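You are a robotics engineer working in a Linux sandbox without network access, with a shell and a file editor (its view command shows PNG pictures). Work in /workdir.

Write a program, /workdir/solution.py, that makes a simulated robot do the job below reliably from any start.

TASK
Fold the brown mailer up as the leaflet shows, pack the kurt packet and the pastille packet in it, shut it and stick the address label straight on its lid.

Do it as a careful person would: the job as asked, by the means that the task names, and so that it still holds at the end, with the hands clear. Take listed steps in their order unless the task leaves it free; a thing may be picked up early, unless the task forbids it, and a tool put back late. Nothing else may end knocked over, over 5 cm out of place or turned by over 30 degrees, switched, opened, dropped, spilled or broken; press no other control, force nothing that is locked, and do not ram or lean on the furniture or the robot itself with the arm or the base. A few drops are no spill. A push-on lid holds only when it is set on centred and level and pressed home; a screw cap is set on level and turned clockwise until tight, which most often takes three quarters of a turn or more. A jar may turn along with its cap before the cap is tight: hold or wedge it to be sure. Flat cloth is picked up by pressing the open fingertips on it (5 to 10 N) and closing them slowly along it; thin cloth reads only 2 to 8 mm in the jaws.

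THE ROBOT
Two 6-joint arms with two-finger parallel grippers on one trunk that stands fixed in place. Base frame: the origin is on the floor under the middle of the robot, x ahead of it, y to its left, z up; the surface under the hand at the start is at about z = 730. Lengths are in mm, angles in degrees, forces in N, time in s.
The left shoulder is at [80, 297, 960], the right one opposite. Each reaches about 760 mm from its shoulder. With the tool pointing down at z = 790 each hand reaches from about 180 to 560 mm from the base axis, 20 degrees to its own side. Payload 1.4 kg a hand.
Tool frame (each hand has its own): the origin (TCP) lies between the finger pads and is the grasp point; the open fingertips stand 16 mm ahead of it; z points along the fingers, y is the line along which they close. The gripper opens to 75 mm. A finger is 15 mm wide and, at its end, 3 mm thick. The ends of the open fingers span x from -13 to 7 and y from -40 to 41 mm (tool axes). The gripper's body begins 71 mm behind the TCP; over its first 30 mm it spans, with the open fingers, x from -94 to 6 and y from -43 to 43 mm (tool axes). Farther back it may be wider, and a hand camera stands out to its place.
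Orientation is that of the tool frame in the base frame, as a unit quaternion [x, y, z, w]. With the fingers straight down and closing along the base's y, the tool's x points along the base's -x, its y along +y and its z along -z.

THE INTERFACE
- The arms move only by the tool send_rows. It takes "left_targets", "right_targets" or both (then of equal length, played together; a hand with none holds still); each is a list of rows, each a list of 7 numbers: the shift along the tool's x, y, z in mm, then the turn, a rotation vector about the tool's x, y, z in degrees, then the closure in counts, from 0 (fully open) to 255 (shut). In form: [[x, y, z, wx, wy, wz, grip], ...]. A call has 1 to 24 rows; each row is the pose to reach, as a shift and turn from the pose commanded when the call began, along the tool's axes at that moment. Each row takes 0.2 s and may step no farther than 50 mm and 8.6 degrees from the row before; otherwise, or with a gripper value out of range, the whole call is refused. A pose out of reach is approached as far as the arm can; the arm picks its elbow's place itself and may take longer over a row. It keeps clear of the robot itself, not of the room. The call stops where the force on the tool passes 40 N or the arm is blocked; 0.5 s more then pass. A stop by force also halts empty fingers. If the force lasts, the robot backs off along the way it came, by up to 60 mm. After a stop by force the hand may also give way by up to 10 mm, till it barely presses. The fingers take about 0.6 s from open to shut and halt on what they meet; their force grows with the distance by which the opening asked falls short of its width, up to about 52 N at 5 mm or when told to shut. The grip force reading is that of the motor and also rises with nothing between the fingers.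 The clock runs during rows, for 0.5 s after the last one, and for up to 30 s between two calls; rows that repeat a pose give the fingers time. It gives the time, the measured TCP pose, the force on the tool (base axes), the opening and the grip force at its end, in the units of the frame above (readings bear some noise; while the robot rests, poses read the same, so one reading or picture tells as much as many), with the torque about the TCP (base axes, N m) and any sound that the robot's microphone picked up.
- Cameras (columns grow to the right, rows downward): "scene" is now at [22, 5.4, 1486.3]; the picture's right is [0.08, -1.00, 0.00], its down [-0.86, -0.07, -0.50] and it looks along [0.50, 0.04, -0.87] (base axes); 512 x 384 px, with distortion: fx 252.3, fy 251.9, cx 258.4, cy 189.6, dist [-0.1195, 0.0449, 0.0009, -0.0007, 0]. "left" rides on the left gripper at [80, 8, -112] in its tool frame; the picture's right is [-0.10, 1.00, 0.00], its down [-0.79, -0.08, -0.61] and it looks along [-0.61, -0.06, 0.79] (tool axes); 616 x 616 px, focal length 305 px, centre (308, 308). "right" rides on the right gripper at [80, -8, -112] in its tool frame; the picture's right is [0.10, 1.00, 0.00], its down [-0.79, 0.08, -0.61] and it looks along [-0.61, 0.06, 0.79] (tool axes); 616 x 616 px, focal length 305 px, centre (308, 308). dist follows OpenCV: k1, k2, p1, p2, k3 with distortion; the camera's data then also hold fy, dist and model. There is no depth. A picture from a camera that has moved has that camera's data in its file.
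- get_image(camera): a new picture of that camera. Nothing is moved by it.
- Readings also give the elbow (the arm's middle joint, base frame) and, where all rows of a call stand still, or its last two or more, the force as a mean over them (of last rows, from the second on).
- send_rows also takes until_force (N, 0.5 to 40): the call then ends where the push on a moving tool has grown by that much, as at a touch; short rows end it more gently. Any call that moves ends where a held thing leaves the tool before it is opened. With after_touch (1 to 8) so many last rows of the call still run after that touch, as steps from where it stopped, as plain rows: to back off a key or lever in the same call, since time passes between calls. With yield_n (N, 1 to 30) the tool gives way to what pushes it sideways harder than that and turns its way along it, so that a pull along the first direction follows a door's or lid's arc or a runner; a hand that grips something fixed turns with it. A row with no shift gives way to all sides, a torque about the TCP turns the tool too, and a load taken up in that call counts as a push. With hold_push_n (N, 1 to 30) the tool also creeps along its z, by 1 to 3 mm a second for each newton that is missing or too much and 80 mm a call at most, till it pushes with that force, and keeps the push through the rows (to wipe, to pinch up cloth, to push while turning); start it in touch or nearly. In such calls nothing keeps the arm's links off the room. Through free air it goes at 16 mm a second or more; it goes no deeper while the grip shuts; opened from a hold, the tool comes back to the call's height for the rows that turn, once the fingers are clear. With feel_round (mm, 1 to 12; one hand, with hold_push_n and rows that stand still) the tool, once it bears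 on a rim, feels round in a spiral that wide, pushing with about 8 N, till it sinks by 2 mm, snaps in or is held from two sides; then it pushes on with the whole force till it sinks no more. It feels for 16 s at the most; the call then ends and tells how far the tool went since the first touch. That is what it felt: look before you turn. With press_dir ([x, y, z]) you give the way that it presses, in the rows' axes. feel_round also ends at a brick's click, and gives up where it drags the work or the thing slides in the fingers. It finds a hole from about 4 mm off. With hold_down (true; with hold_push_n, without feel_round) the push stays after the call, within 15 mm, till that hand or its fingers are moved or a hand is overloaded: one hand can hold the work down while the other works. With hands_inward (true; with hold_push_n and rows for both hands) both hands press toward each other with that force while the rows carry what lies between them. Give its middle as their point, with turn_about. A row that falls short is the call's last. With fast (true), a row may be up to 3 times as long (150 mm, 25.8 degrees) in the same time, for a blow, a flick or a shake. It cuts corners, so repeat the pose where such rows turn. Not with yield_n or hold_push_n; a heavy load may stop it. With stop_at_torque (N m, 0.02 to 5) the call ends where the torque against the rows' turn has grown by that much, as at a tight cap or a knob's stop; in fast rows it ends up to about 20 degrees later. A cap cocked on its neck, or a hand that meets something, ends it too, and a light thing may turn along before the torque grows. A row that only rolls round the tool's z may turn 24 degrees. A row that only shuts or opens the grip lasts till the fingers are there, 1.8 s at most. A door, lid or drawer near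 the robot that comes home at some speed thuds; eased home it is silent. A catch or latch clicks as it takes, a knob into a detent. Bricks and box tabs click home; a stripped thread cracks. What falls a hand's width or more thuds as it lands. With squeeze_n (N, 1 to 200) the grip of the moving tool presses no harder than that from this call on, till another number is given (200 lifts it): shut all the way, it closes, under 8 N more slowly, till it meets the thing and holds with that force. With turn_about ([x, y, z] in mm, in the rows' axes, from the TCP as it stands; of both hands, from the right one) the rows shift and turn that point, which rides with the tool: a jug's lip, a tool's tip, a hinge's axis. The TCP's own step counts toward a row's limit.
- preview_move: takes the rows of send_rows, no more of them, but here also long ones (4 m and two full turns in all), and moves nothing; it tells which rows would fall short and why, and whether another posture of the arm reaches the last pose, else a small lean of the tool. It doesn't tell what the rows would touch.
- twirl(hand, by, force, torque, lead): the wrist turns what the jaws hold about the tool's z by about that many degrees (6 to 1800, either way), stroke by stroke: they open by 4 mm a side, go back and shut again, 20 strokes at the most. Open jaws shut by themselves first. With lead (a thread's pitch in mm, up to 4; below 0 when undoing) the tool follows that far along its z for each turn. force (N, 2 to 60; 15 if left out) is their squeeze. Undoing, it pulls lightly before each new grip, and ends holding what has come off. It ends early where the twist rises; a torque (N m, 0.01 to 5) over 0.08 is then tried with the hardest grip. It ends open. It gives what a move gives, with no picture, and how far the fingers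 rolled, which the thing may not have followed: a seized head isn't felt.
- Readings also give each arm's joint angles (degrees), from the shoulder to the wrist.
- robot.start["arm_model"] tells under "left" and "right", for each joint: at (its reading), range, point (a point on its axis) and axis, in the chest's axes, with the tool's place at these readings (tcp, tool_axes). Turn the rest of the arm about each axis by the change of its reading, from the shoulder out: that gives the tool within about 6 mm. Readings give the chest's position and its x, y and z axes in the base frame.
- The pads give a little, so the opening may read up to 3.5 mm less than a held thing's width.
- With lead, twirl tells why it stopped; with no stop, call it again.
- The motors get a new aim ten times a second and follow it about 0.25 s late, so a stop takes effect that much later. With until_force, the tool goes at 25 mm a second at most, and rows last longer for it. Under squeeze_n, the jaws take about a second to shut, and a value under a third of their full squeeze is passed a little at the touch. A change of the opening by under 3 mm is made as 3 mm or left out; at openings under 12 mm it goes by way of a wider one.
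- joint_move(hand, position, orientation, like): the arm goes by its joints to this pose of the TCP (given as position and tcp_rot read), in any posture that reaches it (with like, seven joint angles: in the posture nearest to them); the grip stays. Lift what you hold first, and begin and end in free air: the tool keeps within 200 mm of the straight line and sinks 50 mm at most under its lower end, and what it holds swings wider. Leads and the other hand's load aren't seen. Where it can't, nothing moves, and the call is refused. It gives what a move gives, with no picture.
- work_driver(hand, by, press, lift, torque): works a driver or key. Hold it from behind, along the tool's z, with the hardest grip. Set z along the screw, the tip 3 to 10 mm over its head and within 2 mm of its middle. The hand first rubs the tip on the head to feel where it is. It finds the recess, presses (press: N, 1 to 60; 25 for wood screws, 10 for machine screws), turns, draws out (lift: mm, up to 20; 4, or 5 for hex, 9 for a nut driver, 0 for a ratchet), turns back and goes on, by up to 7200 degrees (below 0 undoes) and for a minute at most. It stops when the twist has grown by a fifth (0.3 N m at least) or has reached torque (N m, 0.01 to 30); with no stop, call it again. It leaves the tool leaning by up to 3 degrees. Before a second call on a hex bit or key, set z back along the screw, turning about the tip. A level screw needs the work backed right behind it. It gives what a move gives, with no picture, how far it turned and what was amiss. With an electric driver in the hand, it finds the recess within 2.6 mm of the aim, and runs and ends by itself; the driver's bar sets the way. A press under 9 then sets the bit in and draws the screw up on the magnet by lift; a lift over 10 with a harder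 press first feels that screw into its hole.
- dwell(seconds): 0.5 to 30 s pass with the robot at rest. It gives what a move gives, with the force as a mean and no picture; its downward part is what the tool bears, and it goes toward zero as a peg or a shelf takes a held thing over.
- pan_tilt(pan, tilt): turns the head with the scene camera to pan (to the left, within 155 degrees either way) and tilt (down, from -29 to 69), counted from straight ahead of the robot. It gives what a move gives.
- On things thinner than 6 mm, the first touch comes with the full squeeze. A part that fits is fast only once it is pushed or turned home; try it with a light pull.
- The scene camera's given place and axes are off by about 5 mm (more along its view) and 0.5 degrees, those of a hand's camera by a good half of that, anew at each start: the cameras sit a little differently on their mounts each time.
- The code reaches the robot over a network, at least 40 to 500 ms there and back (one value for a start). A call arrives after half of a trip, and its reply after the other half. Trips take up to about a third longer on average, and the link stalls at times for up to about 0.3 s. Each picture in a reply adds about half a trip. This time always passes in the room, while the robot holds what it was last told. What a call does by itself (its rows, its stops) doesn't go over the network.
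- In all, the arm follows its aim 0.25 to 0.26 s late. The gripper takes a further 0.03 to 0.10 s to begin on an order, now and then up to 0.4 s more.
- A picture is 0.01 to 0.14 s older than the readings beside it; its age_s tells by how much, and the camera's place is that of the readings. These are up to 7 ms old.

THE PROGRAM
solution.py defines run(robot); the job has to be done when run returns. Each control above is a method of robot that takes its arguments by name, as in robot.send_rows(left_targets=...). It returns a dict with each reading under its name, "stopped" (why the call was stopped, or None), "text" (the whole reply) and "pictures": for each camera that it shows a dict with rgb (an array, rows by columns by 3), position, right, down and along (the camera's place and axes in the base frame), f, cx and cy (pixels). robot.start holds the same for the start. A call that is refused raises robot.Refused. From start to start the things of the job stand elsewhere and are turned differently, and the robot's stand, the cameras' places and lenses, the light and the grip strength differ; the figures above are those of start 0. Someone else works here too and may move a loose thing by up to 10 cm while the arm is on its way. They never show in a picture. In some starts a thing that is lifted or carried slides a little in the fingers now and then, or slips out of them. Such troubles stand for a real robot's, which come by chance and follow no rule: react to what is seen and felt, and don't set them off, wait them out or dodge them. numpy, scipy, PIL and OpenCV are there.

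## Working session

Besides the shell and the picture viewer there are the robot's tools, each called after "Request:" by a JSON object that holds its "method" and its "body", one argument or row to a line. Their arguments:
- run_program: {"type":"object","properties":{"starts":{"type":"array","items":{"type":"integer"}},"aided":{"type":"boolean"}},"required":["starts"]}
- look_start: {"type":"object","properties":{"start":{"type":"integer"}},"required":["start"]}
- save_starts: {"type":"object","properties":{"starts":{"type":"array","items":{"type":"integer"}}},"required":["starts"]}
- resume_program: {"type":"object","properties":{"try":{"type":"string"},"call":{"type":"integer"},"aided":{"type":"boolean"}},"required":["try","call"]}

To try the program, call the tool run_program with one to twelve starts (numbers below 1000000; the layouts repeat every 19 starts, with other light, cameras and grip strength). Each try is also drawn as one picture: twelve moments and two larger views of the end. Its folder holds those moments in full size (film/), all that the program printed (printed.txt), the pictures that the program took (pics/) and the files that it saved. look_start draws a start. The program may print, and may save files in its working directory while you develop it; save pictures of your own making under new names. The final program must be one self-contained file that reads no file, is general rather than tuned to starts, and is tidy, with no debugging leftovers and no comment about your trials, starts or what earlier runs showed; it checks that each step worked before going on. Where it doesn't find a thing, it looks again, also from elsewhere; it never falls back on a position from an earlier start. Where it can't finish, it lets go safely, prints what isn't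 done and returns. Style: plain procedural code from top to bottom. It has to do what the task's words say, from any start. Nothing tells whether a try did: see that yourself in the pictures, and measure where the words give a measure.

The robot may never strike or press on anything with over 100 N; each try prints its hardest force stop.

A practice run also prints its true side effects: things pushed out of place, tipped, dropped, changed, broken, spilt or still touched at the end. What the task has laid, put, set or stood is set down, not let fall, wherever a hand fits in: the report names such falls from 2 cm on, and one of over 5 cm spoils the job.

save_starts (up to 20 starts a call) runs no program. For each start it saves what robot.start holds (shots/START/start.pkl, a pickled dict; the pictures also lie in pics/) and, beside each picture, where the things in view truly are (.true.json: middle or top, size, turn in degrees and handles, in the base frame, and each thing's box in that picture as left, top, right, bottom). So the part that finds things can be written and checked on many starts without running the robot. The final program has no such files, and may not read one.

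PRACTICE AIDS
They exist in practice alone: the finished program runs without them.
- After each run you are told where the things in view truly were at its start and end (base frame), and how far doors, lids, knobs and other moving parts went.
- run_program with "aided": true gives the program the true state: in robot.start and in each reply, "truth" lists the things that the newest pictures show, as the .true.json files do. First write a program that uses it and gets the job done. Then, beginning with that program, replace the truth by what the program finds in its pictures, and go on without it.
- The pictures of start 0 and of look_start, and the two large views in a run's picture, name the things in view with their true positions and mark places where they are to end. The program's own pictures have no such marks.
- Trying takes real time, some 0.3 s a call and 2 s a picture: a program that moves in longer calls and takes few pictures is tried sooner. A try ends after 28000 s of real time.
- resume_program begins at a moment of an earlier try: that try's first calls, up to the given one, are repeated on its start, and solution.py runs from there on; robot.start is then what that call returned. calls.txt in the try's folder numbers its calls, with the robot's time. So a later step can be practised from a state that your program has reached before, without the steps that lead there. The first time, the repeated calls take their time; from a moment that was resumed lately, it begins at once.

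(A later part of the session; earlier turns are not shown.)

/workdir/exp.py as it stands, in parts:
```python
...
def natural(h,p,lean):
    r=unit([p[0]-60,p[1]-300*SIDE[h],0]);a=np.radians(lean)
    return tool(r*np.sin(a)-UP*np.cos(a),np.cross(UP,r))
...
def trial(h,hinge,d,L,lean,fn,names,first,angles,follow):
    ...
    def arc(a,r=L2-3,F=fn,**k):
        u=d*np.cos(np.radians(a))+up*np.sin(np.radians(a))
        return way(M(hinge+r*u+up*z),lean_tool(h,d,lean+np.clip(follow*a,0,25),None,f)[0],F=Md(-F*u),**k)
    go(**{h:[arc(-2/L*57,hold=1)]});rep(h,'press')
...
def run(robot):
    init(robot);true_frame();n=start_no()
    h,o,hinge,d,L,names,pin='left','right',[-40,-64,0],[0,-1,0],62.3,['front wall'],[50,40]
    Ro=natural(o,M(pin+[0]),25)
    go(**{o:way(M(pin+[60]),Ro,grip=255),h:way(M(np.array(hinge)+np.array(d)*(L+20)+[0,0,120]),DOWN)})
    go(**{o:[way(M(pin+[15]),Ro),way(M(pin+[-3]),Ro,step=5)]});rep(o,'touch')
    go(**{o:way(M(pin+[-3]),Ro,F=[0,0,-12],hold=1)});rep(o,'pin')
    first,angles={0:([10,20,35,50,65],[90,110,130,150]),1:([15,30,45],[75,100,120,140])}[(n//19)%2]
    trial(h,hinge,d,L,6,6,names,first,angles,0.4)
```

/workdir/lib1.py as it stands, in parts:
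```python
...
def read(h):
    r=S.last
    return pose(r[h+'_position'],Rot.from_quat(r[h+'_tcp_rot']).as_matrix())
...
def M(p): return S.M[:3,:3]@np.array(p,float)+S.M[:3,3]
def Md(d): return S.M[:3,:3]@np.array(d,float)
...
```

Request:
{"method": "run_program", "body": {
  "starts": [1,19],
  "aided": true
}}

```text
start 1: the program ran to its end; ended at 27 s after 13 calls; force stops 0; side effects: kp box is still touched; picture: runs/011_start1/film.png
truly, at the start (base frame, mm): brown mailer middle [367.0, 29.0, 731.0], turned -131.0 degrees; kurt packet middle [306.0, 308.0, 740.0], turned -124.0 degrees; brown mailer inside top [370.0, 26.0, 733.0], turned -131.0 degrees; pastille packet middle [486.0, 340.0, 739.0], turned -49.0 degrees; address label middle [361.0, -331.0, 805.0], turned -74.0 degrees; brown mailer left front ear middle [377.0, 184.0, 731.0], turned to -0.0 degrees (shut 90.0, open 0.0); brown mailer right outer wall middle [282.0, -69.0, 731.0], turned to 0.0 degrees (shut 90.0, open 0.0); brown mailer right wall top middle [259.0, -96.0, 731.0], turned to 0.0 degrees (shut 90.0, open 0.0); brown mailer right front ear middle [215.0, -3.0, 731.0], turned to -0.0 degrees (shut 90.0, open 0.0); brown mailer front wall middle [296.0, 91.0, 731.0], turned to 0.0 degrees (shut 90.0, open 0.0); brown mailer right inner wall middle [237.0, -122.0, 731.0], turned to 0.0 degrees (shut 90.0, open 0.0); brown mailer left outer wall middle [453.0, 127.0, 731.0], turned to 0.0 degrees (shut 90.0, open 0.0); brown mailer left wall top middle [476.0, 153.0, 731.0], turned to 0.0 degrees (shut 90.0, open 0.0); brown mailer right back ear middle [358.0, -126.0, 731.0], turned to 0.0 degrees (shut 90.0, open 0.0); brown mailer left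 inner wall middle [498.0, 179.0, 731.0], turned to 0.0 degrees (shut 90.0, open 0.0); brown mailer back wall middle [440.0, -34.0, 731.0], turned to -0.0 degrees (shut 90.0, open 0.0)
truly, at the end (base frame, mm): brown mailer middle [372.0, 28.0, 731.0], turned -133.0 degrees; kurt packet middle [306.0, 308.0, 740.0], turned -124.0 degrees; brown mailer inside top [375.0, 25.0, 733.0], turned -133.0 degrees; pastille packet middle [486.0, 340.0, 739.0], turned -49.0 degrees; brown mailer back wall middle [442.0, -38.0, 731.0], turned to 0.0 degrees (shut 90.0, open 0.0); brown mailer right outer wall middle [283.0, -67.0, 732.0], turned to 0.0 degrees (shut 90.0, open 0.0); brown mailer right back ear middle [356.0, -127.0, 732.0], turned to 0.0 degrees (shut 90.0, open 0.0); brown mailer front wall middle [303.0, 93.0, 732.0], turned to 0.3 degrees (shut 90.0, open 0.0); brown mailer right wall top middle [259.0, -92.0, 732.0], turned to -0.0 degrees (shut 90.0, open 0.0); brown mailer left front ear middle [389.0, 183.0, 732.0], turned to 0.0 degrees (shut 90.0, open 0.0); brown mailer right front ear middle [219.0, 3.0, 732.0], turned to 0.0 degrees (shut 90.0, open 0.0); brown mailer right inner wall middle [236.0, -117.0, 732.0], turned to -0.0 degrees (shut 90.0, open 0.0); brown mailer left outer wall middle [461.0, 123.0, 732.0], turned to 0.0 degrees (shut 90.0, open 0.0); brown mailer lid middle [510.0, -102.0, 732.0], turned to -0.0 degrees (shut 90.0, open 0.0); brown mailer right lid wing middle [435.0, -183.0, 732.0], turned to 0.0 degrees (shut 90.0, open 0.0); brown mailer left wall top middle [485.0, 148.0, 732.0], turned to -0.0 degrees (shut 90.0, open 0.0)
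truly, parts that move: brown mailer left front ear turns from 90 (shut) to 0 (open) degrees: -0 at the start, -0 to -0 on the way, 0 at the end; brown mailer right outer wall turns from 90 (shut) to 0 (open) degrees: 0 at the start, 0 to 0 on the way, 0 at the end; brown mailer right wall top turns from 90 (shut) to 0 (open) degrees: 0 at the start, 0 to 0 on the way, -0 at the end; brown mailer right front ear turns from 90 (shut) to 0 (open) degrees: -0 at the start, -0 to -0 on the way, 0 at the end; brown mailer front wall turns from 90 (shut) to 0 (open) degrees: 0 at the start, 0 to 0.3 on the way, 0.3 at the end; brown mailer right inner wall turns from 90 (shut) to 0 (open) degrees: 0 at the start, 0 to 0 on the way, -0 at the end; brown mailer left outer wall turns from 90 (shut) to 0 (open) degrees: 0 at the start, 0 to 0 on the way, 0 at the end; brown mailer left wall top turns from 90 (shut) to 0 (open) degrees: 0 at the start, 0 to 0 on the way, -0 at the end

start 19: the program ran to its end; ended at 23 s after 11 calls; force stops 0; side effects: kp box is still touched; picture: runs/011_start19/film.png
truly, at the start (base frame, mm): brown mailer middle [418.0, 52.0, 731.0], turned -132.0 degrees; kurt packet middle [549.0, 519.0, 740.0], turned 119.0 degrees; brown mailer inside top [421.0, 49.0, 733.0], turned -132.0 degrees; pastille packet middle [305.0, 373.0, 739.0], turned 162.0 degrees; address label middle [431.0, -371.0, 805.0], turned -67.0 degrees; brown mailer right wall top middle [309.0, -71.0, 731.0], turned to 0.0 degrees (shut 90.0, open 0.0); brown mailer right inner wall middle [286.0, -97.0, 731.0], turned to 0.0 degrees (shut 90.0, open 0.0); brown mailer right outer wall middle [332.0, -45.0, 731.0], turned to 0.0 degrees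 (shut 90.0, open 0.0); brown mailer right front ear middle [265.0, 22.0, 731.0], turned to -0.0 degrees (shut 90.0, open 0.0); brown mailer right back ear middle [406.0, -103.0, 731.0], turned to 0.0 degrees (shut 90.0, open 0.0); brown mailer left front ear middle [429.0, 207.0, 731.0], turned to -0.0 degrees (shut 90.0, open 0.0); brown mailer front wall middle [347.0, 115.0, 731.0], turned to 0.0 degrees (shut 90.0, open 0.0); brown mailer back wall middle [490.0, -11.0, 731.0], turned to -0.0 degrees (shut 90.0, open 0.0); brown mailer left outer wall middle [504.0, 149.0, 731.0], turned to 0.0 degrees (shut 90.0, open 0.0); brown mailer left wall top middle [527.0, 175.0, 731.0], turned to 0.0 degrees (shut 90.0, open 0.0); brown mailer right lid wing middle [487.0, -157.0, 731.0], turned to 0.0 degrees (shut 90.0, open 0.0)
truly, at the end (base frame, mm): brown mailer middle [428.0, 50.0, 731.0], turned -136.0 degrees; kurt packet middle [549.0, 519.0, 740.0], turned 119.0 degrees; brown mailer inside top [431.0, 48.0, 733.0], turned -136.0 degrees; pastille packet middle [305.0, 373.0, 739.0], turned 162.0 degrees; brown mailer right back ear middle [403.0, -103.0, 732.0], turned to 0.0 degrees (shut 90.0, open 0.0); brown mailer right outer wall middle [334.0, -39.0, 732.0], turned to 0.0 degrees (shut 90.0, open 0.0); brown mailer back wall middle [494.0, -19.0, 731.0], turned to 0.0 degrees (shut 90.0, open 0.0); brown mailer front wall middle [362.0, 119.0, 732.0], turned to 0.6 degrees (shut 90.0, open 0.0); brown mailer right wall top middle [309.0, -63.0, 732.0], turned to -0.0 degrees (shut 90.0, open 0.0); brown mailer left front ear middle [452.0, 204.0, 732.0], turned to -0.0 degrees (shut 90.0, open 0.0); brown mailer right inner wall middle [284.0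, -87.0, 732.0], turned to -0.0 degrees (shut 90.0, open 0.0); brown mailer right lid wing middle [480.0, -164.0, 731.0], turned to 0.0 degrees (shut 90.0, open 0.0); brown mailer right front ear middle [273.0, 33.0, 732.0], turned to 0.0 degrees (shut 90.0, open 0.0); brown mailer lid middle [559.0, -87.0, 732.0], turned to -0.0 degrees (shut 90.0, open 0.0); brown mailer left outer wall middle [522.0, 140.0, 732.0], turned to 0.1 degrees (shut 90.0, open 0.0); brown mailer left wall top middle [547.0, 164.0, 732.0], turned to -0.0 degrees (shut 90.0, open 0.0)
truly, parts that move: brown mailer right wall top turns from 90 (shut) to 0 (open) degrees: 0 at the start, 0 to 0 on the way, -0 at the end; brown mailer right inner wall turns from 90 (shut) to 0 (open) degrees: 0 at the start, 0 to 0 on the way, -0 at the end; brown mailer right outer wall turns from 90 (shut) to 0 (open) degrees: 0 at the start, 0 to 0 on the way, 0 at the end; brown mailer right front ear turns from 90 (shut) to 0 (open) degrees: -0 at the start, -0 to -0 on the way, 0 at the end; brown mailer right back ear turns from 90 (shut) to 0 (open) degrees: 0 at the start, 0 to 0 on the way, 0 at the end; brown mailer left front ear turns from 90 (shut) to 0 (open) degrees: -0 at the start, -0 to -0 on the way, -0 at the end; brown mailer front wall turns from 90 (shut) to 0 (open) degrees: 0 at the start, 0 to 0.6 on the way, 0.6 at the end; brown mailer back wall turns from 90 (shut) to 0 (open) degrees: -0 at the start, -0 to -0 on the way, 0 at the end
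```

```bash
cd /workdir && for d in $(ls -d runs/* | tail -2); do echo == $d; cat $d/log.txt; done
```

```text
== runs/011_start1
touch r t 4.6 tip [51.5 39.2  1.9] dq [-0.  -0.9 -0.   1.3 -0.4 -0.4] F [ 0.2 -2.5  9.2] [367.0, 29.0, 731.0] -131.0 0 {}
pin r t 6.1 tip [53.9 39.2 -0.2] dq [-0.  -0.7  0.2  1.3 -0.3 -0.5] F [ 2.4 -2.2 21.4] [367.0, 29.0, 731.0] -131.0 0 {}
TRIAL 6 6
down l t 10.2 tip [ -37.6 -137.1   -0. ] dq [-0.  -1.1  0.   1.4 -0.5  0.6] F [ 0.4 -1.2 11. ] [368.0, 29.0, 731.0] -131.0 0 {}
in l t 12.3 tip [ -35.6 -133.8    0.3] dq [-0.2 -0.4  0.3  3.5 -0.3  0.3] F [-0.4 -9.9  3.7] [368.0, 29.0, 731.0] -131.0 0 {}
press l t 13.8 tip [ -38.6 -123.4    0.9] dq [ 0.1 -0.2 -0.6 -0.2 -0.9  0.3] F [-0.8  2.7 -1.3] [368.0, 29.0, 731.0] -131.0 0 {}
arc 10 l t 15.2 tip [ -45.5 -104.4   13.3] dq [-0.1  0.1 -0.4 -5.1 -0.8 -0. ] F [-1.1  4.8 -4.4] [372.0, 28.0, 731.0] -133.0 0 {}
arc 20 l t 16.7 tip [-49.4 -81.2  33.1] dq [ 0.1  0.  -1.5 -7.8 -1.2  0.2] F [-0.5  7.  -3.1] [372.0, 28.0, 731.0] -133.0 0 {}
arc 35 l t 18.4 tip [-48.5 -85.5  46.7] dq [ 0.3  0.3 -1.2 -5.9 -0.1  0.4] F [-0.5  7.3 -3. ] [372.0, 28.0, 731.0] -133.0 0 {}
arc 50 l t 20.1 tip [-45.5 -91.5  53.1] dq [ 0.2  0.7 -0.4 -3.5  0.4  0.1] F [-1.2  6.9 -1.8] [372.0, 28.0, 731.0] -133.0 0 {}
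arc 65 l t 21.8 tip [-40.9 -93.3  55.1] dq [ 0.4  0.8  0.3 -0.9  1.3  0.4] F [ 0.5 -1.5 -3.1] [372.0, 28.0, 731.0] -133.0 0 {}
off l t 22.9 tip [-40.8 -91.7  73.5] dq [ 0.1 -0.4  0.  -1.   0.   0.3] F [ 1.9  2.1 -2.1] [372.0, 28.0, 731.0] -133.0 0 {}
dwell l t 26.7 tip [-38.9 -96.4  71.9] dq [ 0.1 -0.4  0.   0.2 -0.1  0.2] F [ 1.9  2.3 -3.2] [372.0, 28.0, 731.0] -133.0 0 {}
== runs/011_start19
touch r t 4.4 tip [56.1 39.3  9.3] dq [-0.1 -2.1 -0.   3.3 -0.3 -0.3] F [ 0.7 -1.7 11.2] [418.0, 52.0, 731.0] -132.0 0 {}
pin r t 5.8 tip [57.3 37.5  6.7] dq [-0.2 -1.8  0.1  3.2 -1.  -0.2] F [ 1.3 -0.1 21.4] [418.0, 52.0, 731.0] -132.0 0 {}
TRIAL 6 6
down l t 9.8 tip [ -37.4 -137.7   -1.4] dq [-0.  -0.7 -0.1  1.3 -0.5  0.4] F [-0.4 -0.4  9.4] [418.0, 52.0, 731.0] -132.0 0 {}
in l t 11.7 tip [ -35.6 -127.9   -1. ] dq [-0.1 -0.2 -0.2  2.9 -0.1  0.6] F [  1.  -10.1   6. ] [418.0, 52.0, 731.0] -132.0 0 {}
press l t 13.1 tip [ -37.2 -124.3   -0.5] dq [ 0.2 -0.5  0.   0.5 -0.4  0.5] F [-2.   1.9  0.3] [418.0, 52.0, 731.0] -132.0 0 {}
arc 15 l t 14.7 tip [-53.3 -80.9  23.5] dq [ 0.1 -0.5 -0.8 -7.9 -1.7 -0. ] F [-2.4  5.4 -2.2] [428.0, 50.0, 731.0] -136.0 0 {}
arc 30 l t 16.2 tip [-49.6 -82.5  36.4] dq [ 0.4  0.3 -1.2 -6.3 -1.2  0.4] F [-1.7  7.3 -2.7] [428.0, 50.0, 731.0] -136.0 0 {}
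arc 45 l t 17.8 tip [-45.2 -89.4  43.2] dq [ 0.4  0.5 -0.  -4.6 -0.2  0.2] F [-1.1  6.9 -2.8] [428.0, 50.0, 731.0] -136.0 0 {}
off l t 18.7 tip [ -39.2 -115.8   56.1] dq [ 0.3 -0.8  0.5 -1.  -0.1  0.1] F [-0.8  5.7 -1.8] [428.0, 50.0, 731.0] -136.0 0 {}
dwell l t 22.5 tip [ -35.7 -122.1   54.4] dq [ 0.3 -0.8  0.7  0.3 -0.2  0. ] F [-1.6  4.8 -1.9] [428.0, 50.0, 731.0] -136.0 0 {}
```

```bash
cd /workdir && python - <<'EOF'
s=open('exp.py').read()
s=s.replace("[-40,-64,0],[0,-1,0],62.3,['front wall'],[50,40]","[35,-64,0],[0,-1,0],62.3,['front wall'],[35,35]").replace("natural(o,M(pin+[0]),25)","natural(o,M(pin+[0]),28)")
open('exp.py','w').write(s)
EOF
cat lib1.py exp.py > solution.py
```

```text
(no output)
```

Request:
{"method": "run_program", "body": {
  "starts": [12,31],
  "aided": true
}}

```text
start 12: the program ran to its end; ended at 25 s after 13 calls; force stops 0; side effects: kp box is still touched; picture: runs/012_start12/film.png
truly, at the start (base frame, mm): brown mailer middle [427.0, 150.0, 731.0], turned -168.0 degrees; kurt packet middle [365.0, 518.0, 740.0], turned 108.0 degrees; brown mailer inside top [428.0, 146.0, 733.0], turned -168.0 degrees; pastille packet middle [348.0, 385.0, 739.0], turned -83.0 degrees; address label middle [418.0, -325.0, 805.0], turned -64.0 degrees; brown mailer right back ear middle [326.0, 31.0, 731.0], turned to 0.0 degrees (shut 90.0, open 0.0); brown mailer right lid wing middle [360.0, -60.0, 731.0], turned to 0.0 degrees (shut 90.0, open 0.0); brown mailer right inner wall middle [233.0, 107.0, 731.0], turned to 0.0 degrees (shut 90.0, open 0.0); brown mailer right wall top middle [266.0, 115.0, 731.0], turned to 0.0 degrees (shut 90.0, open 0.0); brown mailer right outer wall middle [300.0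, 122.0, 731.0], turned to 0.0 degrees (shut 90.0, open 0.0); brown mailer right front ear middle [286.0, 216.0, 731.0], turned to -0.0 degrees (shut 90.0, open 0.0); brown mailer back wall middle [448.0, 56.0, 731.0], turned to -0.0 degrees (shut 90.0, open 0.0); brown mailer lid middle [467.0, -36.0, 731.0], turned to -0.0 degrees (shut 90.0, open 0.0); brown mailer front wall middle [407.0, 243.0, 731.0], turned to 0.0 degrees (shut 90.0, open 0.0); brown mailer tuck flap middle [487.0, -124.0, 731.0], turned to -0.0 degrees (shut 90.0, open 0.0); brown mailer left front ear middle [528.0, 268.0, 731.0], turned to -0.0 degrees (shut 90.0, open 0.0)
truly, at the end (base frame, mm): brown mailer middle [427.0, 150.0, 731.0], turned -168.0 degrees; kurt packet middle [365.0, 518.0, 740.0], turned 108.0 degrees; brown mailer inside top [428.0, 146.0, 733.0], turned -168.0 degrees; pastille packet middle [348.0, 385.0, 739.0], turned -83.0 degrees; address label middle [418.0, -325.0, 805.0], turned -64.0 degrees; brown mailer back wall middle [448.0, 56.0, 731.0], turned to 0.0 degrees (shut 90.0, open 0.0); brown mailer right outer wall middle [300.0, 122.0, 731.0], turned to 0.0 degrees (shut 90.0, open 0.0); brown mailer right back ear middle [327.0, 31.0, 732.0], turned to 0.0 degrees (shut 90.0, open 0.0); brown mailer front wall middle [407.0, 243.0, 732.0], turned to -0.0 degrees (shut 90.0, open 0.0); brown mailer right wall top middle [266.0, 115.0, 732.0], turned to -0.0 degrees (shut 90.0, open 0.0); brown mailer right front ear middle [287.0, 216.0, 731.0], turned to 0.0 degrees (shut 90.0, open 0.0); brown mailer lid middle [468.0, -35.0, 732.0], turned to -0.0 degrees (shut 90.0, open 0.0); brown mailer right inner wall middle [233.0, 107.0, 732.0], turned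 to -0.0 degrees (shut 90.0, open 0.0); brown mailer left back ear middle [568.0, 84.0, 732.0], turned to 0.0 degrees (shut 90.0, open 0.0); brown mailer right lid wing middle [360.0, -60.0, 732.0], turned to 0.0 degrees (shut 90.0, open 0.0); brown mailer left outer wall middle [554.0, 177.0, 732.0], turned to 0.0 degrees (shut 90.0, open 0.0)
truly, parts that move: brown mailer right back ear turns from 90 (shut) to 0 (open) degrees: 0 at the start, 0 to 0 on the way, 0 at the end; brown mailer right lid wing turns from 90 (shut) to 0 (open) degrees: 0 at the start, 0 to 0 on the way, 0 at the end; brown mailer right inner wall turns from 90 (shut) to 0 (open) degrees: 0 at the start, 0 to 0 on the way, -0 at the end; brown mailer right wall top turns from 90 (shut) to 0 (open) degrees: 0 at the start, 0 to 0 on the way, -0 at the end; brown mailer right outer wall turns from 90 (shut) to 0 (open) degrees: 0 at the start, 0 to 0 on the way, 0 at the end; brown mailer right front ear turns from 90 (shut) to 0 (open) degrees: -0 at the start, -0 to -0 on the way, 0 at the end; brown mailer back wall turns from 90 (shut) to 0 (open) degrees: -0 at the start, -0 to -0 on the way, 0 at the end; brown mailer lid turns from 90 (shut) to 0 (open) degrees: -0 at the start, -0 to -0 on the way, -0 at the end

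start 31: the program ran to its end; ended at 20 s after 11 calls; force stops 0; side effects: kp box is still touched; picture: runs/012_start31/film.png
truly, at the start (base frame, mm): brown mailer middle [427.0, 150.0, 731.0], turned -168.0 degrees; kurt packet middle [365.0, 518.0, 740.0], turned 108.0 degrees; brown mailer inside top [428.0, 146.0, 733.0], turned -168.0 degrees; pastille packet middle [348.0, 385.0, 739.0], turned -83.0 degrees; address label middle [418.0, -325.0, 805.0], turned -64.0 degrees; brown mailer right front ear middle [286.0, 216.0, 731.0], turned to -0.0 degrees (shut 90.0, open 0.0); brown mailer right back ear middle [326.0, 31.0, 731.0], turned to 0.0 degrees (shut 90.0, open 0.0); brown mailer right inner wall middle [233.0, 107.0, 731.0], turned to 0.0 degrees (shut 90.0, open 0.0); brown mailer right wall top middle [266.0, 115.0, 731.0], turned to 0.0 degrees (shut 90.0, open 0.0); brown mailer right outer wall middle [300.0, 122.0, 731.0], turned to 0.0 degrees (shut 90.0, open 0.0); brown mailer right lid wing middle [360.0, -60.0, 731.0], turned to 0.0 degrees (shut 90.0, open 0.0); brown mailer front wall middle [407.0, 243.0, 731.0], turned to 0.0 degrees (shut 90.0, open 0.0); brown mailer back wall middle [448.0, 56.0, 731.0], turned to -0.0 degrees (shut 90.0, open 0.0); brown mailer lid middle [467.0, -36.0, 731.0], turned to -0.0 degrees (shut 90.0, open 0.0); brown mailer left front ear middle [528.0, 268.0, 731.0], turned to -0.0 degrees (shut 90.0, open 0.0); brown mailer tuck flap middle [487.0, -124.0, 731.0], turned to -0.0 degrees (shut 90.0, open 0.0)
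truly, at the end (base frame, mm): brown mailer middle [427.0, 150.0, 731.0], turned -168.0 degrees; kurt packet middle [365.0, 518.0, 740.0], turned 108.0 degrees; pastille packet middle [348.0, 385.0, 739.0], turned -83.0 degrees; address label middle [418.0, -325.0, 805.0], turned -64.0 degrees; brown mailer back wall middle [448.0, 56.0, 731.0], turned to 0.0 degrees (shut 90.0, open 0.0); brown mailer front wall middle [407.0, 243.0, 732.0], turned to -0.0 degrees (shut 90.0, open 0.0); brown mailer right outer wall middle [300.0, 122.0, 731.0], turned to 0.0 degrees (shut 90.0, open 0.0); brown mailer right back ear middle [327.0, 31.0, 732.0], turned to 0.0 degrees (shut 90.0, open 0.0); brown mailer right front ear middle [287.0, 216.0, 731.0], turned to 0.0 degrees (shut 90.0, open 0.0); brown mailer right wall top middle [266.0, 115.0, 732.0], turned to -0.0 degrees (shut 90.0, open 0.0); brown mailer lid middle [468.0, -35.0, 732.0], turned to -0.0 degrees (shut 90.0, open 0.0); brown mailer right inner wall middle [233.0, 107.0, 732.0], turned to -0.0 degrees (shut 90.0, open 0.0); brown mailer right lid wing middle [360.0, -60.0, 731.0], turned to 0.0 degrees (shut 90.0, open 0.0); brown mailer left back ear middle [568.0, 84.0, 732.0], turned to 0.0 degrees (shut 90.0, open 0.0); brown mailer left outer wall middle [554.0, 177.0, 732.0], turned to 0.0 degrees (shut 90.0, open 0.0); brown mailer left front ear middle [528.0, 268.0, 732.0], turned to -0.0 degrees (shut 90.0, open 0.0)
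truly, parts that move: brown mailer right front ear turns from 90 (shut) to 0 (open) degrees: -0 at the start, -0 to -0 on the way, 0 at the end; brown mailer right back ear turns from 90 (shut) to 0 (open) degrees: 0 at the start, 0 to 0 on the way, 0 at the end; brown mailer right inner wall turns from 90 (shut) to 0 (open) degrees: 0 at the start, 0 to 0 on the way, -0 at the end; brown mailer right wall top turns from 90 (shut) to 0 (open) degrees: 0 at the start, 0 to 0 on the way, -0 at the end; brown mailer right outer wall turns from 90 (shut) to 0 (open) degrees: 0 at the start, 0 to 0 on the way, 0 at the end; brown mailer right lid wing turns from 90 (shut) to 0 (open) degrees: 0 at the start, 0 to 0 on the way, 0 at the end; brown mailer front wall turns from 90 (shut) to 0 (open) degrees: 0 at the start, 0 to 4.8 on the way, -0 at the end; brown mailer back wall turns from 90 (shut) to 0 (open) degrees: -0 at the start, -0 to -0 on the way, 0 at the end
```

```bash
cd /workdir && for d in $(ls -d runs/* | tail -2); do echo == $d; cat $d/log.txt; done
```

```text
== runs/012_start12
touch r t 5.0 tip [32.8 31.9  6.2] dq [ 0.1 -1.  -0.1  0.2 -0.3 -0.7] F [2.5 1.  6.2] [427.0, 150.0, 731.0] -168.0 0 {}
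pin r t 6.4 tip [35.1 32.9  2.5] dq [-0.  -0.7  0.1  0.2 -0.8 -0.7] F [ 2.  -0.2 18.1] [427.0, 150.0, 731.0] -168.0 0 {}
TRIAL 6 6
down l t 9.2 tip [  37.  -134.9   -1.2] dq [ 0.2 -0.7 -0.1  1.1 -0.1  0.7] F [ 1.2 -1.2  8. ] [427.0, 150.0, 731.0] -168.0 0 {}
in l t 11.2 tip [  37.8 -123.1   -0.6] dq [-0.4 -0.4 -0.2  1.6  0.3 -0.2] F [ 5.7 -8.   4.5] [427.0, 150.0, 731.0] -168.0 0 {}
press l t 12.5 tip [  37.4 -122.9   -0.1] dq [-0.3 -0.2 -0.3  1.4  0.2  0. ] F [-1.6 -4.  -1. ] [427.0, 150.0, 731.0] -168.0 0 {}
arc 10 l t 13.9 tip [  37.8 -122.7    5.3] dq [ 0.1  0.5  0.2  0.   0.8 -0.2] F [-8.  -2.8 -5.4] [427.0, 150.0, 731.0] -168.0 0 {'fw': 5}
arc 20 l t 15.4 tip [  37.3 -122.5    9.1] dq [-0.   1.5  0.1 -0.6  1.3 -0.6] F [-7.4 -2.3 -5.9] [427.0, 150.0, 731.0] -168.0 0 {'fw': 8}
arc 35 l t 17.0 tip [ 40.5 -95.   27. ] dq [ 0.8  1.1  0.2 -1.  -3.7  0.1] F [-5.9  2.4 -2.5] [427.0, 150.0, 731.0] -168.0 0 {}
arc 50 l t 18.7 tip [ 40.8 -92.3  35.7] dq [ 0.6  1.2  0.5 -1.  -1.9 -0.2] F [-6.5  2.  -3.6] [427.0, 150.0, 731.0] -168.0 0 {}
arc 65 l t 20.3 tip [ 39.1 -85.   39.5] dq [ 0.6  1.3  1.  -1.9 -0.1 -0.2] F [-6.5 -0.2 -2.7] [427.0, 150.0, 731.0] -168.0 0 {}
off l t 21.4 tip [ 32.1 -98.   68.4] dq [-0.3 -0.2  0.4 -1.   0.  -0.2] F [ 1.2  1.3 -3.4] [427.0, 150.0, 731.0] -168.0 0 {}
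dwell l t 25.2 tip [ 35.3 -99.7  70.8] dq [-0.4 -0.4  0.1  0.5  0.  -0.8] F [ 1.2  0.9 -3.4] [427.0, 150.0, 731.0] -168.0 0 {}
== runs/012_start31
touch r t 4.7 tip [33.9 33.9  6.3] dq [-0.  -1.3  0.4  0.2 -0.3 -0.6] F [2.8 1.2 6. ] [427.0, 150.0, 731.0] -168.0 0 {}
pin r t 5.9 tip [35.9 35.1  2.5] dq [-0.  -1.1  0.9 -0.2 -0.4 -0.6] F [ 0.6 -0.9 18.8] [427.0, 150.0, 731.0] -168.0 0 {}
TRIAL 6 6
down l t 8.5 tip [  36.7 -135.6   -1. ] dq [ 0.1 -0.8  0.   1.  -0.1  0.5] F [-0.4 -3.1  8.9] [427.0, 150.0, 731.0] -168.0 0 {}
in l t 10.2 tip [  37.8 -123.6   -0.8] dq [-0.3 -0.2 -0.3  1.6  0.7  0.1] F [ 4.  -7.1  4.8] [427.0, 150.0, 731.0] -168.0 0 {}
press l t 11.2 tip [  37.5 -122.9   -0.3] dq [ 0.  -0.  -0.5  1.5  0.5  0. ] F [ 0.3 -3.3  0.1] [427.0, 150.0, 731.0] -168.0 0 {}
arc 15 l t 12.7 tip [  37.8 -122.8    5.5] dq [ 0.1  1.5 -0.  -0.4  1.  -0.5] F [-6.7 -1.7 -5.6] [427.0, 150.0, 731.0] -168.0 0 {'fw': 5}
arc 30 l t 14.1 tip [ 40.8 -96.1  24.1] dq [ 0.8  0.9  0.3 -1.2 -4.1  0.5] F [-7.   1.9 -3.2] [427.0, 150.0, 731.0] -168.0 0 {}
arc 45 l t 15.4 tip [ 41.4 -92.5  32.6] dq [ 0.9  1.3  0.6 -1.4 -2.5  0.1] F [-7.4  2.7 -2.9] [427.0, 150.0, 731.0] -168.0 0 {}
off l t 16.2 tip [  33.7 -112.8   54.7] dq [-0.2  0.2 -0.2 -0.4 -2.1  0. ] F [ 0.1 -0.  -3. ] [427.0, 150.0, 731.0] -168.0 0 {}
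dwell l t 19.8 tip [  35.5 -114.2   56.5] dq [-0.3  0.1 -0.5  0.7 -2.1 -0.6] F [-0.   0.3 -3.6] [427.0, 150.0, 731.0] -168.0 0 {}
```

```bash
cd /workdir && python - <<'EOF'
s=open('exp.py').read()
s=s.replace("[35,35]","[35,25]").replace("F=[0,0,-12]","F=Md([0,-4,-24])")
s=s.replace("F=Md(-F*u),**k)","F=Md(-F*u+(F>0)*np.clip(a/15,0,1)*3*np.cross(np.cross(d,up),u)),**k)")
s=s.replace("""    first,angles={0:([10,20,35,50,65],[90,110,130,150]),1:([15,30,45],[75,100,120,140])}[(n//19)%2]
    trial(h,hinge,d,L,6,6,names,first,angles,0.4)""","""    first,angles,fn={0:([10,20,30,45,60],[90,110,130,150],10),1:([45],[75,100,120,140],10),2:([10,20,30,45],[75,100,120,140],14)}[(n//19)%3]
    trial(h,hinge,d,L,6,fn,names,first,angles,0)""")
open('exp.py','w').write(s)
EOF
cat lib1.py exp.py > solution.py
```

```text
(no output)
```

Request:
{"method": "run_program", "body": {
  "starts": [12,31,50],
  "aided": true
}}

```text
start 12: the program ran to its end; ended at 26 s after 13 calls; force stops 0; side effects: kp box is still touched; picture: runs/013_start12/film.png
truly, at the start (base frame, mm): brown mailer middle [427.0, 150.0, 731.0], turned -168.0 degrees; kurt packet middle [365.0, 518.0, 740.0], turned 108.0 degrees; brown mailer inside top [428.0, 146.0, 733.0], turned -168.0 degrees; pastille packet middle [348.0, 385.0, 739.0], turned -83.0 degrees; address label middle [418.0, -325.0, 805.0], turned -64.0 degrees; brown mailer right back ear middle [326.0, 31.0, 731.0], turned to 0.0 degrees (shut 90.0, open 0.0); brown mailer right lid wing middle [360.0, -60.0, 731.0], turned to 0.0 degrees (shut 90.0, open 0.0); brown mailer right inner wall middle [233.0, 107.0, 731.0], turned to 0.0 degrees (shut 90.0, open 0.0); brown mailer right wall top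 middle [266.0, 115.0, 731.0], turned to 0.0 degrees (shut 90.0, open 0.0); brown mailer right outer wall middle [300.0, 122.0, 731.0], turned to 0.0 degrees (shut 90.0, open 0.0); brown mailer right front ear middle [286.0, 216.0, 731.0], turned to -0.0 degrees (shut 90.0, open 0.0); brown mailer back wall middle [448.0, 56.0, 731.0], turned to -0.0 degrees (shut 90.0, open 0.0); brown mailer lid middle [467.0, -36.0, 731.0], turned to -0.0 degrees (shut 90.0, open 0.0); brown mailer front wall middle [407.0, 243.0, 731.0], turned to 0.0 degrees (shut 90.0, open 0.0); brown mailer tuck flap middle [487.0, -124.0, 731.0], turned to -0.0 degrees (shut 90.0, open 0.0); brown mailer left front ear middle [528.0, 268.0, 731.0], turned to -0.0 degrees (shut 90.0, open 0.0)
truly, at the end (base frame, mm): brown mailer middle [427.0, 153.0, 731.0], turned -168.0 degrees; kurt packet middle [365.0, 518.0, 740.0], turned 108.0 degrees; brown mailer inside top [428.0, 149.0, 733.0], turned -168.0 degrees; pastille packet middle [348.0, 385.0, 739.0], turned -83.0 degrees; address label middle [418.0, -325.0, 805.0], turned -64.0 degrees; brown mailer front wall middle [407.0, 246.0, 735.0], turned to 6.6 degrees (shut 90.0, open 0.0); brown mailer back wall middle [448.0, 60.0, 731.0], turned to 0.0 degrees (shut 90.0, open 0.0); brown mailer right outer wall middle [300.0, 126.0, 732.0], turned to 0.1 degrees (shut 90.0, open 0.0); brown mailer right front ear middle [286.0, 219.0, 735.0], turned to 0.0 degrees (shut 90.0, open 0.0); brown mailer right back ear middle [326.0, 35.0, 732.0], turned to 0.0 degrees (shut 90.0, open 0.0); brown mailer right wall top middle [266.0, 118.0, 732.0], turned to -0.0 degrees (shut 90.0, open 0.0); brown mailer left front ear middle [528.0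, 271.0, 735.0], turned to -0.0 degrees (shut 90.0, open 0.0); brown mailer right inner wall middle [233.0, 111.0, 732.0], turned to -0.0 degrees (shut 90.0, open 0.0); brown mailer lid middle [467.0, -32.0, 732.0], turned to -0.0 degrees (shut 90.0, open 0.0); brown mailer left outer wall middle [554.0, 181.0, 731.0], turned to 0.0 degrees (shut 90.0, open 0.0); brown mailer left back ear middle [568.0, 87.0, 732.0], turned to 0.0 degrees (shut 90.0, open 0.0)
truly, parts that move: brown mailer right back ear turns from 90 (shut) to 0 (open) degrees: 0 at the start, 0 to 0 on the way, 0 at the end; brown mailer right lid wing turns from 90 (shut) to 0 (open) degrees: 0 at the start, 0 to 0 on the way, 0 at the end; brown mailer right inner wall turns from 90 (shut) to 0 (open) degrees: 0 at the start, 0 to 0 on the way, -0 at the end; brown mailer right wall top turns from 90 (shut) to 0 (open) degrees: 0 at the start, 0 to 0 on the way, -0 at the end; brown mailer right outer wall turns from 90 (shut) to 0 (open) degrees: 0 at the start, 0 to 0.1 on the way, 0.1 at the end; brown mailer right front ear turns from 90 (shut) to 0 (open) degrees: -0 at the start, -0 to -0 on the way, 0 at the end; brown mailer back wall turns from 90 (shut) to 0 (open) degrees: -0 at the start, -0 to -0 on the way, 0 at the end; brown mailer lid turns from 90 (shut) to 0 (open) degrees: -0 at the start, -0 to -0 on the way, -0 at the end

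start 31: the program ran to its end; ended at 20 s after 9 calls; force stops 0; side effects: none; picture: runs/013_start31/film.png
truly, at the start (base frame, mm): brown mailer middle [427.0, 150.0, 731.0], turned -168.0 degrees; kurt packet middle [365.0, 518.0, 740.0], turned 108.0 degrees; brown mailer inside top [428.0, 146.0, 733.0], turned -168.0 degrees; pastille packet middle [348.0, 385.0, 739.0], turned -83.0 degrees; address label middle [418.0, -325.0, 805.0], turned -64.0 degrees; brown mailer right front ear middle [286.0, 216.0, 731.0], turned to -0.0 degrees (shut 90.0, open 0.0); brown mailer right back ear middle [326.0, 31.0, 731.0], turned to 0.0 degrees (shut 90.0, open 0.0); brown mailer right inner wall middle [233.0, 107.0, 731.0], turned to 0.0 degrees (shut 90.0, open 0.0); brown mailer right wall top middle [266.0, 115.0, 731.0], turned to 0.0 degrees (shut 90.0, open 0.0); brown mailer right outer wall middle [300.0, 122.0, 731.0], turned to 0.0 degrees (shut 90.0, open 0.0); brown mailer right lid wing middle [360.0, -60.0, 731.0], turned to 0.0 degrees (shut 90.0, open 0.0); brown mailer front wall middle [407.0, 243.0, 731.0], turned to 0.0 degrees (shut 90.0, open 0.0); brown mailer back wall middle [448.0, 56.0, 731.0], turned to -0.0 degrees (shut 90.0, open 0.0); brown mailer lid middle [467.0, -36.0, 731.0], turned to -0.0 degrees (shut 90.0, open 0.0); brown mailer left front ear middle [528.0, 268.0, 731.0], turned to -0.0 degrees (shut 90.0, open 0.0); brown mailer tuck flap middle [487.0, -124.0, 731.0], turned to -0.0 degrees (shut 90.0, open 0.0)
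truly, at the end (base frame, mm): brown mailer middle [436.0, 131.0, 731.0], turned -168.0 degrees; kurt packet middle [365.0, 518.0, 740.0], turned 108.0 degrees; brown mailer inside top [437.0, 127.0, 733.0], turned -168.0 degrees; pastille packet middle [348.0, 385.0, 739.0], turned -83.0 degrees; address label middle [418.0, -325.0, 805.0], turned -64.0 degrees; brown mailer front wall middle [415.0, 224.0, 732.0], turned to 0.3 degrees (shut 90.0, open 0.0); brown mailer right outer wall middle [309.0, 103.0, 732.0], turned to 0.0 degrees (shut 90.0, open 0.0); brown mailer right front ear middle [295.0, 197.0, 732.0], turned to 0.0 degrees (shut 90.0, open 0.0); brown mailer back wall middle [456.0, 37.0, 731.0], turned to 0.0 degrees (shut 90.0, open 0.0); brown mailer right wall top middle [275.0, 96.0, 732.0], turned to 0.0 degrees (shut 90.0, open 0.0); brown mailer right back ear middle [335.0, 12.0, 732.0], turned to 0.0 degrees (shut 90.0, open 0.0); brown mailer right inner wall middle [241.0, 88.0, 732.0], turned to 0.0 degrees (shut 90.0, open 0.0); brown mailer left outer wall middle [563.0, 159.0, 732.0], turned to 0.0 degrees (shut 90.0, open 0.0); brown mailer left front ear middle [536.0, 249.0, 732.0], turned to 0.0 degrees (shut 90.0, open 0.0); brown mailer left back ear middle [577.0, 65.0, 732.0], turned to 0.0 degrees (shut 90.0, open 0.0); brown mailer lid middle [476.0, -54.0, 732.0], turned to 0.0 degrees (shut 90.0, open 0.0)
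truly, parts that move: brown mailer right front ear turns from 90 (shut) to 0 (open) degrees: -0 at the start, -0 to -0 on the way, 0 at the end; brown mailer right back ear turns from 90 (shut) to 0 (open) degrees: 0 at the start, 0 to 0 on the way, 0 at the end; brown mailer right inner wall turns from 90 (shut) to 0 (open) degrees: 0 at the start, 0 to 0 on the way, 0 at the end; brown mailer right wall top turns from 90 (shut) to 0 (open) degrees: 0 at the start, 0 to 0 on the way, 0 at the end; brown mailer right outer wall turns from 90 (shut) to 0 (open) degrees: 0 at the start, 0 to 0 on the way, 0 at the end; brown mailer right lid wing turns from 90 (shut) to 0 (open) degrees: 0 at the start, 0 to 0 on the way, 0 at the end; brown mailer front wall turns from 90 (shut) to 0 (open) degrees: 0 at the start, 0 to 0.3 on the way, 0.3 at the end; brown mailer back wall turns from 90 (shut) to 0 (open) degrees: -0 at the start, -0 to -0 on the way, 0 at the end

start 50: the program ran to its end; ended at 20 s after 12 calls; force stops 0; side effects: kp box is still touched; picture: runs/013_start50/film.png
truly, at the start (base frame, mm): brown mailer middle [427.0, 150.0, 731.0], turned -168.0 degrees; kurt packet middle [365.0, 518.0, 740.0], turned 108.0 degrees; brown mailer inside top [428.0, 146.0, 733.0], turned -168.0 degrees; pastille packet middle [348.0, 385.0, 739.0], turned -83.0 degrees; address label middle [418.0, -325.0, 805.0], turned -64.0 degrees; brown mailer right back ear middle [326.0, 31.0, 731.0], turned to 0.0 degrees (shut 90.0, open 0.0); brown mailer right inner wall middle [233.0, 107.0, 731.0], turned to 0.0 degrees (shut 90.0, open 0.0); brown mailer right wall top middle [266.0, 115.0, 731.0], turned to 0.0 degrees (shut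 90.0, open 0.0); brown mailer right outer wall middle [300.0, 122.0, 731.0], turned to 0.0 degrees (shut 90.0, open 0.0); brown mailer right lid wing middle [360.0, -60.0, 731.0], turned to 0.0 degrees (shut 90.0, open 0.0); brown mailer back wall middle [448.0, 56.0, 731.0], turned to -0.0 degrees (shut 90.0, open 0.0); brown mailer front wall middle [407.0, 243.0, 731.0], turned to 0.0 degrees (shut 90.0, open 0.0); brown mailer right front ear middle [286.0, 216.0, 731.0], turned to -0.0 degrees (shut 90.0, open 0.0); brown mailer lid middle [467.0, -36.0, 731.0], turned to -0.0 degrees (shut 90.0, open 0.0); brown mailer left front ear middle [528.0, 268.0, 731.0], turned to -0.0 degrees (shut 90.0, open 0.0); brown mailer tuck flap middle [487.0, -124.0, 731.0], turned to -0.0 degrees (shut 90.0, open 0.0)
truly, at the end (base frame, mm): brown mailer middle [427.0, 150.0, 731.0], turned -168.0 degrees; kurt packet middle [365.0, 518.0, 740.0], turned 108.0 degrees; brown mailer inside top [428.0, 146.0, 733.0], turned -168.0 degrees; pastille packet middle [348.0, 385.0, 739.0], turned -83.0 degrees; address label middle [418.0, -325.0, 805.0], turned -64.0 degrees; brown mailer front wall middle [407.0, 243.0, 732.0], turned to 0.0 degrees (shut 90.0, open 0.0); brown mailer back wall middle [448.0, 56.0, 731.0], turned to 0.0 degrees (shut 90.0, open 0.0); brown mailer right outer wall middle [300.0, 122.0, 731.0], turned to 0.0 degrees (shut 90.0, open 0.0); brown mailer right front ear middle [287.0, 216.0, 732.0], turned to 0.0 degrees (shut 90.0, open 0.0); brown mailer right back ear middle [327.0, 31.0, 732.0], turned to 0.0 degrees (shut 90.0, open 0.0); brown mailer right wall top middle [266.0, 115.0, 732.0], turned to -0.0 degrees (shut 90.0, open 0.0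); brown mailer right inner wall middle [233.0, 107.0, 732.0], turned to -0.0 degrees (shut 90.0, open 0.0); brown mailer left front ear middle [528.0, 268.0, 732.0], turned to 0.0 degrees (shut 90.0, open 0.0); brown mailer lid middle [468.0, -35.0, 732.0], turned to -0.0 degrees (shut 90.0, open 0.0); brown mailer left outer wall middle [555.0, 177.0, 732.0], turned to 0.0 degrees (shut 90.0, open 0.0); brown mailer right lid wing middle [360.0, -60.0, 731.0], turned to 0.0 degrees (shut 90.0, open 0.0)
truly, parts that move: brown mailer right back ear turns from 90 (shut) to 0 (open) degrees: 0 at the start, 0 to 0 on the way, 0 at the end; brown mailer right inner wall turns from 90 (shut) to 0 (open) degrees: 0 at the start, 0 to 0 on the way, -0 at the end; brown mailer right wall top turns from 90 (shut) to 0 (open) degrees: 0 at the start, 0 to 0 on the way, -0 at the end; brown mailer right outer wall turns from 90 (shut) to 0 (open) degrees: 0 at the start, 0 to 0 on the way, 0 at the end; brown mailer right lid wing turns from 90 (shut) to 0 (open) degrees: 0 at the start, 0 to 0 on the way, 0 at the end; brown mailer back wall turns from 90 (shut) to 0 (open) degrees: -0 at the start, -0 to -0 on the way, 0 at the end; brown mailer front wall turns from 90 (shut) to 0 (open) degrees: 0 at the start, 0 to 2.2 on the way, 0 at the end; brown mailer right front ear turns from 90 (shut) to 0 (open) degrees: -0 at the start, -0 to -0 on the way, 0 at the end
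```

```bash
cd /workdir && for d in $(ls -d runs/* | tail -3); do echo == $d; cat $d/log.txt; done
```

```text
== runs/013_start12
touch r t 5.0 tip [33.1 21.9  6.5] dq [ 0.  -1.  -0.2  0.4 -0.4 -0.5] F [ 0.6 -0.3  6.2] [427.0, 150.0, 731.0] -168.0 0 {}
pin r t 6.6 tip [43.2 22.9 -5.9] dq [ 0.2 -0.3  1.2 -0.4 -1.6 -0.6] F [ 4.   4.8 28.6] [427.0, 150.0, 731.0] -168.0 0 {}
TRIAL 6 10
down l t 9.4 tip [  36.6 -134.3   -1.1] dq [ 0.3 -0.8  0.   0.9 -0.1  0.6] F [ 1.2 -0.8  8.2] [427.0, 150.0, 731.0] -168.0 0 {}
in l t 11.5 tip [  37.3 -123.7   -0.9] dq [-0.6 -0.2 -0.3  1.6  0.2 -0.1] F [ 4.2 -7.6  4.1] [427.0, 150.0, 731.0] -168.0 0 {}
press l t 13.0 tip [  37.  -121.9   -0.5] dq [-0.2 -0.  -0.5  1.3 -0.   0.3] F [-1.1 -7.7 -0.8] [427.0, 150.0, 731.0] -168.0 0 {}
arc 10 l t 14.4 tip [  37.2 -120.5    6.5] dq [-0.1  0.5 -0.1  0.2 -0.1  0.2] F [ -1.3 -11.7  -6. ] [427.0, 150.0, 731.0] -168.0 0 {'fw': 6}
arc 20 l t 15.9 tip [  36.6 -119.4   11.9] dq [-0.4  0.9  0.4 -1.  -0.2  0.1] F [ -0.4 -13.2  -6.8] [427.0, 150.0, 731.0] -168.0 0 {'fw': 11}
arc 30 l t 17.3 tip [  36.9 -118.3   17.1] dq [-0.8  1.5  0.6 -1.4 -0.2 -0.5] F [ -1.2 -14.7  -6.9] [427.0, 150.0, 731.0] -168.0 0 {'fw': 15}
arc 45 l t 18.9 tip [  36.8 -115.9   24.6] dq [-1.5  1.7  1.4 -2.2  0.3 -1.2] F [ -1.3 -13.7  -5.2] [427.0, 150.0, 731.0] -168.0 0 {'fw': 23}
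TEXT ['left hand out of reach, approached as far as the arm can: row 3 (row 3: the arm would meet the other arm; short by 3.0 mm and 2.0 degrees)']
arc 60 l t 20.4 tip [  36.7 -115.7   25.6] dq [-3.2  2.   3.1 -4.1  0.2 -2.8] F [ -0.3 -13.3  -4.7] [427.0, 150.0, 731.0] -168.0 0 {'fw': 24}
off l t 21.7 tip [  35.1 -117.4   35.6] dq [-2.2  3.2  3.2 -5.9 -0.  -1.6] F [ -3.6   4.6 -15.6] [427.0, 151.0, 731.0] -168.0 0 {'fw': 7}
dwell l t 25.5 tip [  34.8 -119.2   37.2] dq [-2.2  3.   3.1 -5.5  0.5 -1.8] F [ -2.3   2.4 -16.4] [427.0, 153.0, 731.0] -168.0 0 {'fw': 7}
== runs/013_start31
touch r t 4.5 tip [35.2 24.2  5.8] dq [ 0.  -1.2  0.2  0.7 -0.3 -0.6] F [2.6 1.  5.9] [427.0, 150.0, 731.0] -168.0 0 {}
STOP stopped in row 4 (right hand): the arm was blocked (hand on something outside); the commanded pose is now the measured one
pin r t 6.4 tip [37.2 21.6  6. ] dq [0. 0. 0. 0. 0. 0.] F [1.7 1.9 4.9] [427.0, 150.0, 731.0] -168.0 0 {}
TRIAL 6 10
down l t 8.9 tip [  46.1 -138.7   -1. ] dq [ 0.5 -1.6  1.8  0.8  0.8  1.1] F [-0.7 -2.5  9.1] [427.0, 150.0, 731.0] -168.0 0 {}
in l t 10.7 tip [  48.6 -124.3   -0.8] dq [ 0.5 -0.9  1.4  1.6  1.3  0.8] F [ 4.2 -5.2  4.6] [427.0, 150.0, 731.0] -168.0 0 {}
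press l t 11.9 tip [  48.3 -118.5   -0.2] dq [ 0.9 -0.8  1.2  1.2 -0.4  0.8] F [-3.5 -3.2  1. ] [429.0, 146.0, 731.0] -167.0 0 {}
arc 45 l t 15.1 tip [ 42.6 -96.7  15.3] dq [ 0.1  2.7  2.5 -5.5 -1.8  3.8] F [ -5.1  -9.2 -13.7] [436.0, 131.0, 731.0] -168.0 0 {}
off l t 16.0 tip [  46.1 -126.8   45.7] dq [ 0.   0.5  2.  -0.6  1.6  1.2] F [-5.1  1.8 -5.4] [436.0, 131.0, 731.0] -168.0 0 {}
dwell l t 19.6 tip [  46.9 -128.1   46. ] dq [ 0.   0.5  2.  -0.3  1.7  0.6] F [-5.   1.4 -5.6] [436.0, 131.0, 731.0] -168.0 0 {}
== runs/013_start50
touch r t 4.6 tip [36.4 26.3  6. ] dq [-0.1 -1.4  0.4  1.1 -0.3 -0.6] F [4.8 4.2 7.2] [427.0, 150.0, 731.0] -168.0 0 {}
pin r t 5.9 tip [46.2 26.2 -5.7] dq [ 0.3 -0.5  1.2  0.8 -1.1 -0.6] F [ 4.5  6.3 29. ] [427.0, 150.0, 731.0] -168.0 0 {}
TRIAL 6 14
down l t 8.5 tip [  37.7 -135.    -1.2] dq [ 0.3 -0.8  0.1  1.   0.   0.6] F [-0.8 -2.1  8. ] [427.0, 150.0, 731.0] -168.0 0 {}
in l t 10.3 tip [  39.  -123.5   -0.7] dq [-0.4 -0.4 -0.1  1.7  0.3 -0.1] F [ 6.7 -7.8  4.1] [427.0, 150.0, 731.0] -168.0 0 {}
press l t 11.4 tip [  37.8 -120.5   -0.2] dq [-0.  -0.2 -0.4  1.3 -0.2  0.2] F [ -1.  -11.   -0.7] [427.0, 150.0, 731.0] -168.0 0 {}
TEXT ['left hand out of reach, approached as far as the arm can: row 3 (row 3: the arm would meet the other arm; short by 3.0 mm and 0.0 degrees)']
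arc 10 l t 12.6 tip [  38.2 -120.3    2. ] dq [-0.1  1.3 -0.1 -0.3 -0.3  0.1] F [  0.3 -12.6  -6.7] [427.0, 150.0, 731.0] -168.0 0 {'fw': 2}
TEXT ['left hand out of reach, approached as far as the arm can: row 1 (row 1: the arm would meet the other arm; short by 4.0 mm and 0.0 degrees)']
arc 20 l t 13.4 tip [  37.9 -120.1    2.5] dq [-0.5  2.5  0.5 -2.1 -0.4 -0.3] F [  0.1 -12.6  -6.6] [427.0, 150.0, 731.0] -168.0 0 {'fw': 2}
TEXT ['left hand out of reach, approached as far as the arm can: row 2 (row 2: the arm would meet the other arm; short by 3.0 mm and 0.0 degrees)']
arc 30 l t 14.4 tip [  37.9 -120.1    2.5] dq [-1.1  3.5  1.3 -3.9 -0.4 -0.9] F [ -0.8 -14.4  -6.8] [427.0, 150.0, 731.0] -168.0 0 {'fw': 2}
TEXT ['left hand out of reach, approached as far as the arm can: row 3 (row 3: the arm would meet the other arm; short by 3.0 mm and 1.0 degrees)']
arc 45 l t 15.5 tip [  37.7 -119.5    2.8] dq [-2.3  4.6  2.8 -6.3 -0.4 -2.2] F [  1.  -13.6  -6.2] [427.0, 150.0, 731.0] -168.0 0 {'fw': 2}
off l t 16.6 tip [  33.7 -127.8   28.7] dq [-2.8  2.8  2.4 -5.1 -3.1 -3.9] F [-3.3  1.8 -2.6] [427.0, 150.0, 731.0] -168.0 0 {}
dwell l t 20.1 tip [  36.5 -129.    29.2] dq [-2.8  2.8  2.4 -4.4 -3.1 -4.3] F [-1.4  2.4 -2.8] [427.0, 150.0, 731.0] -168.0 0 {}
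```

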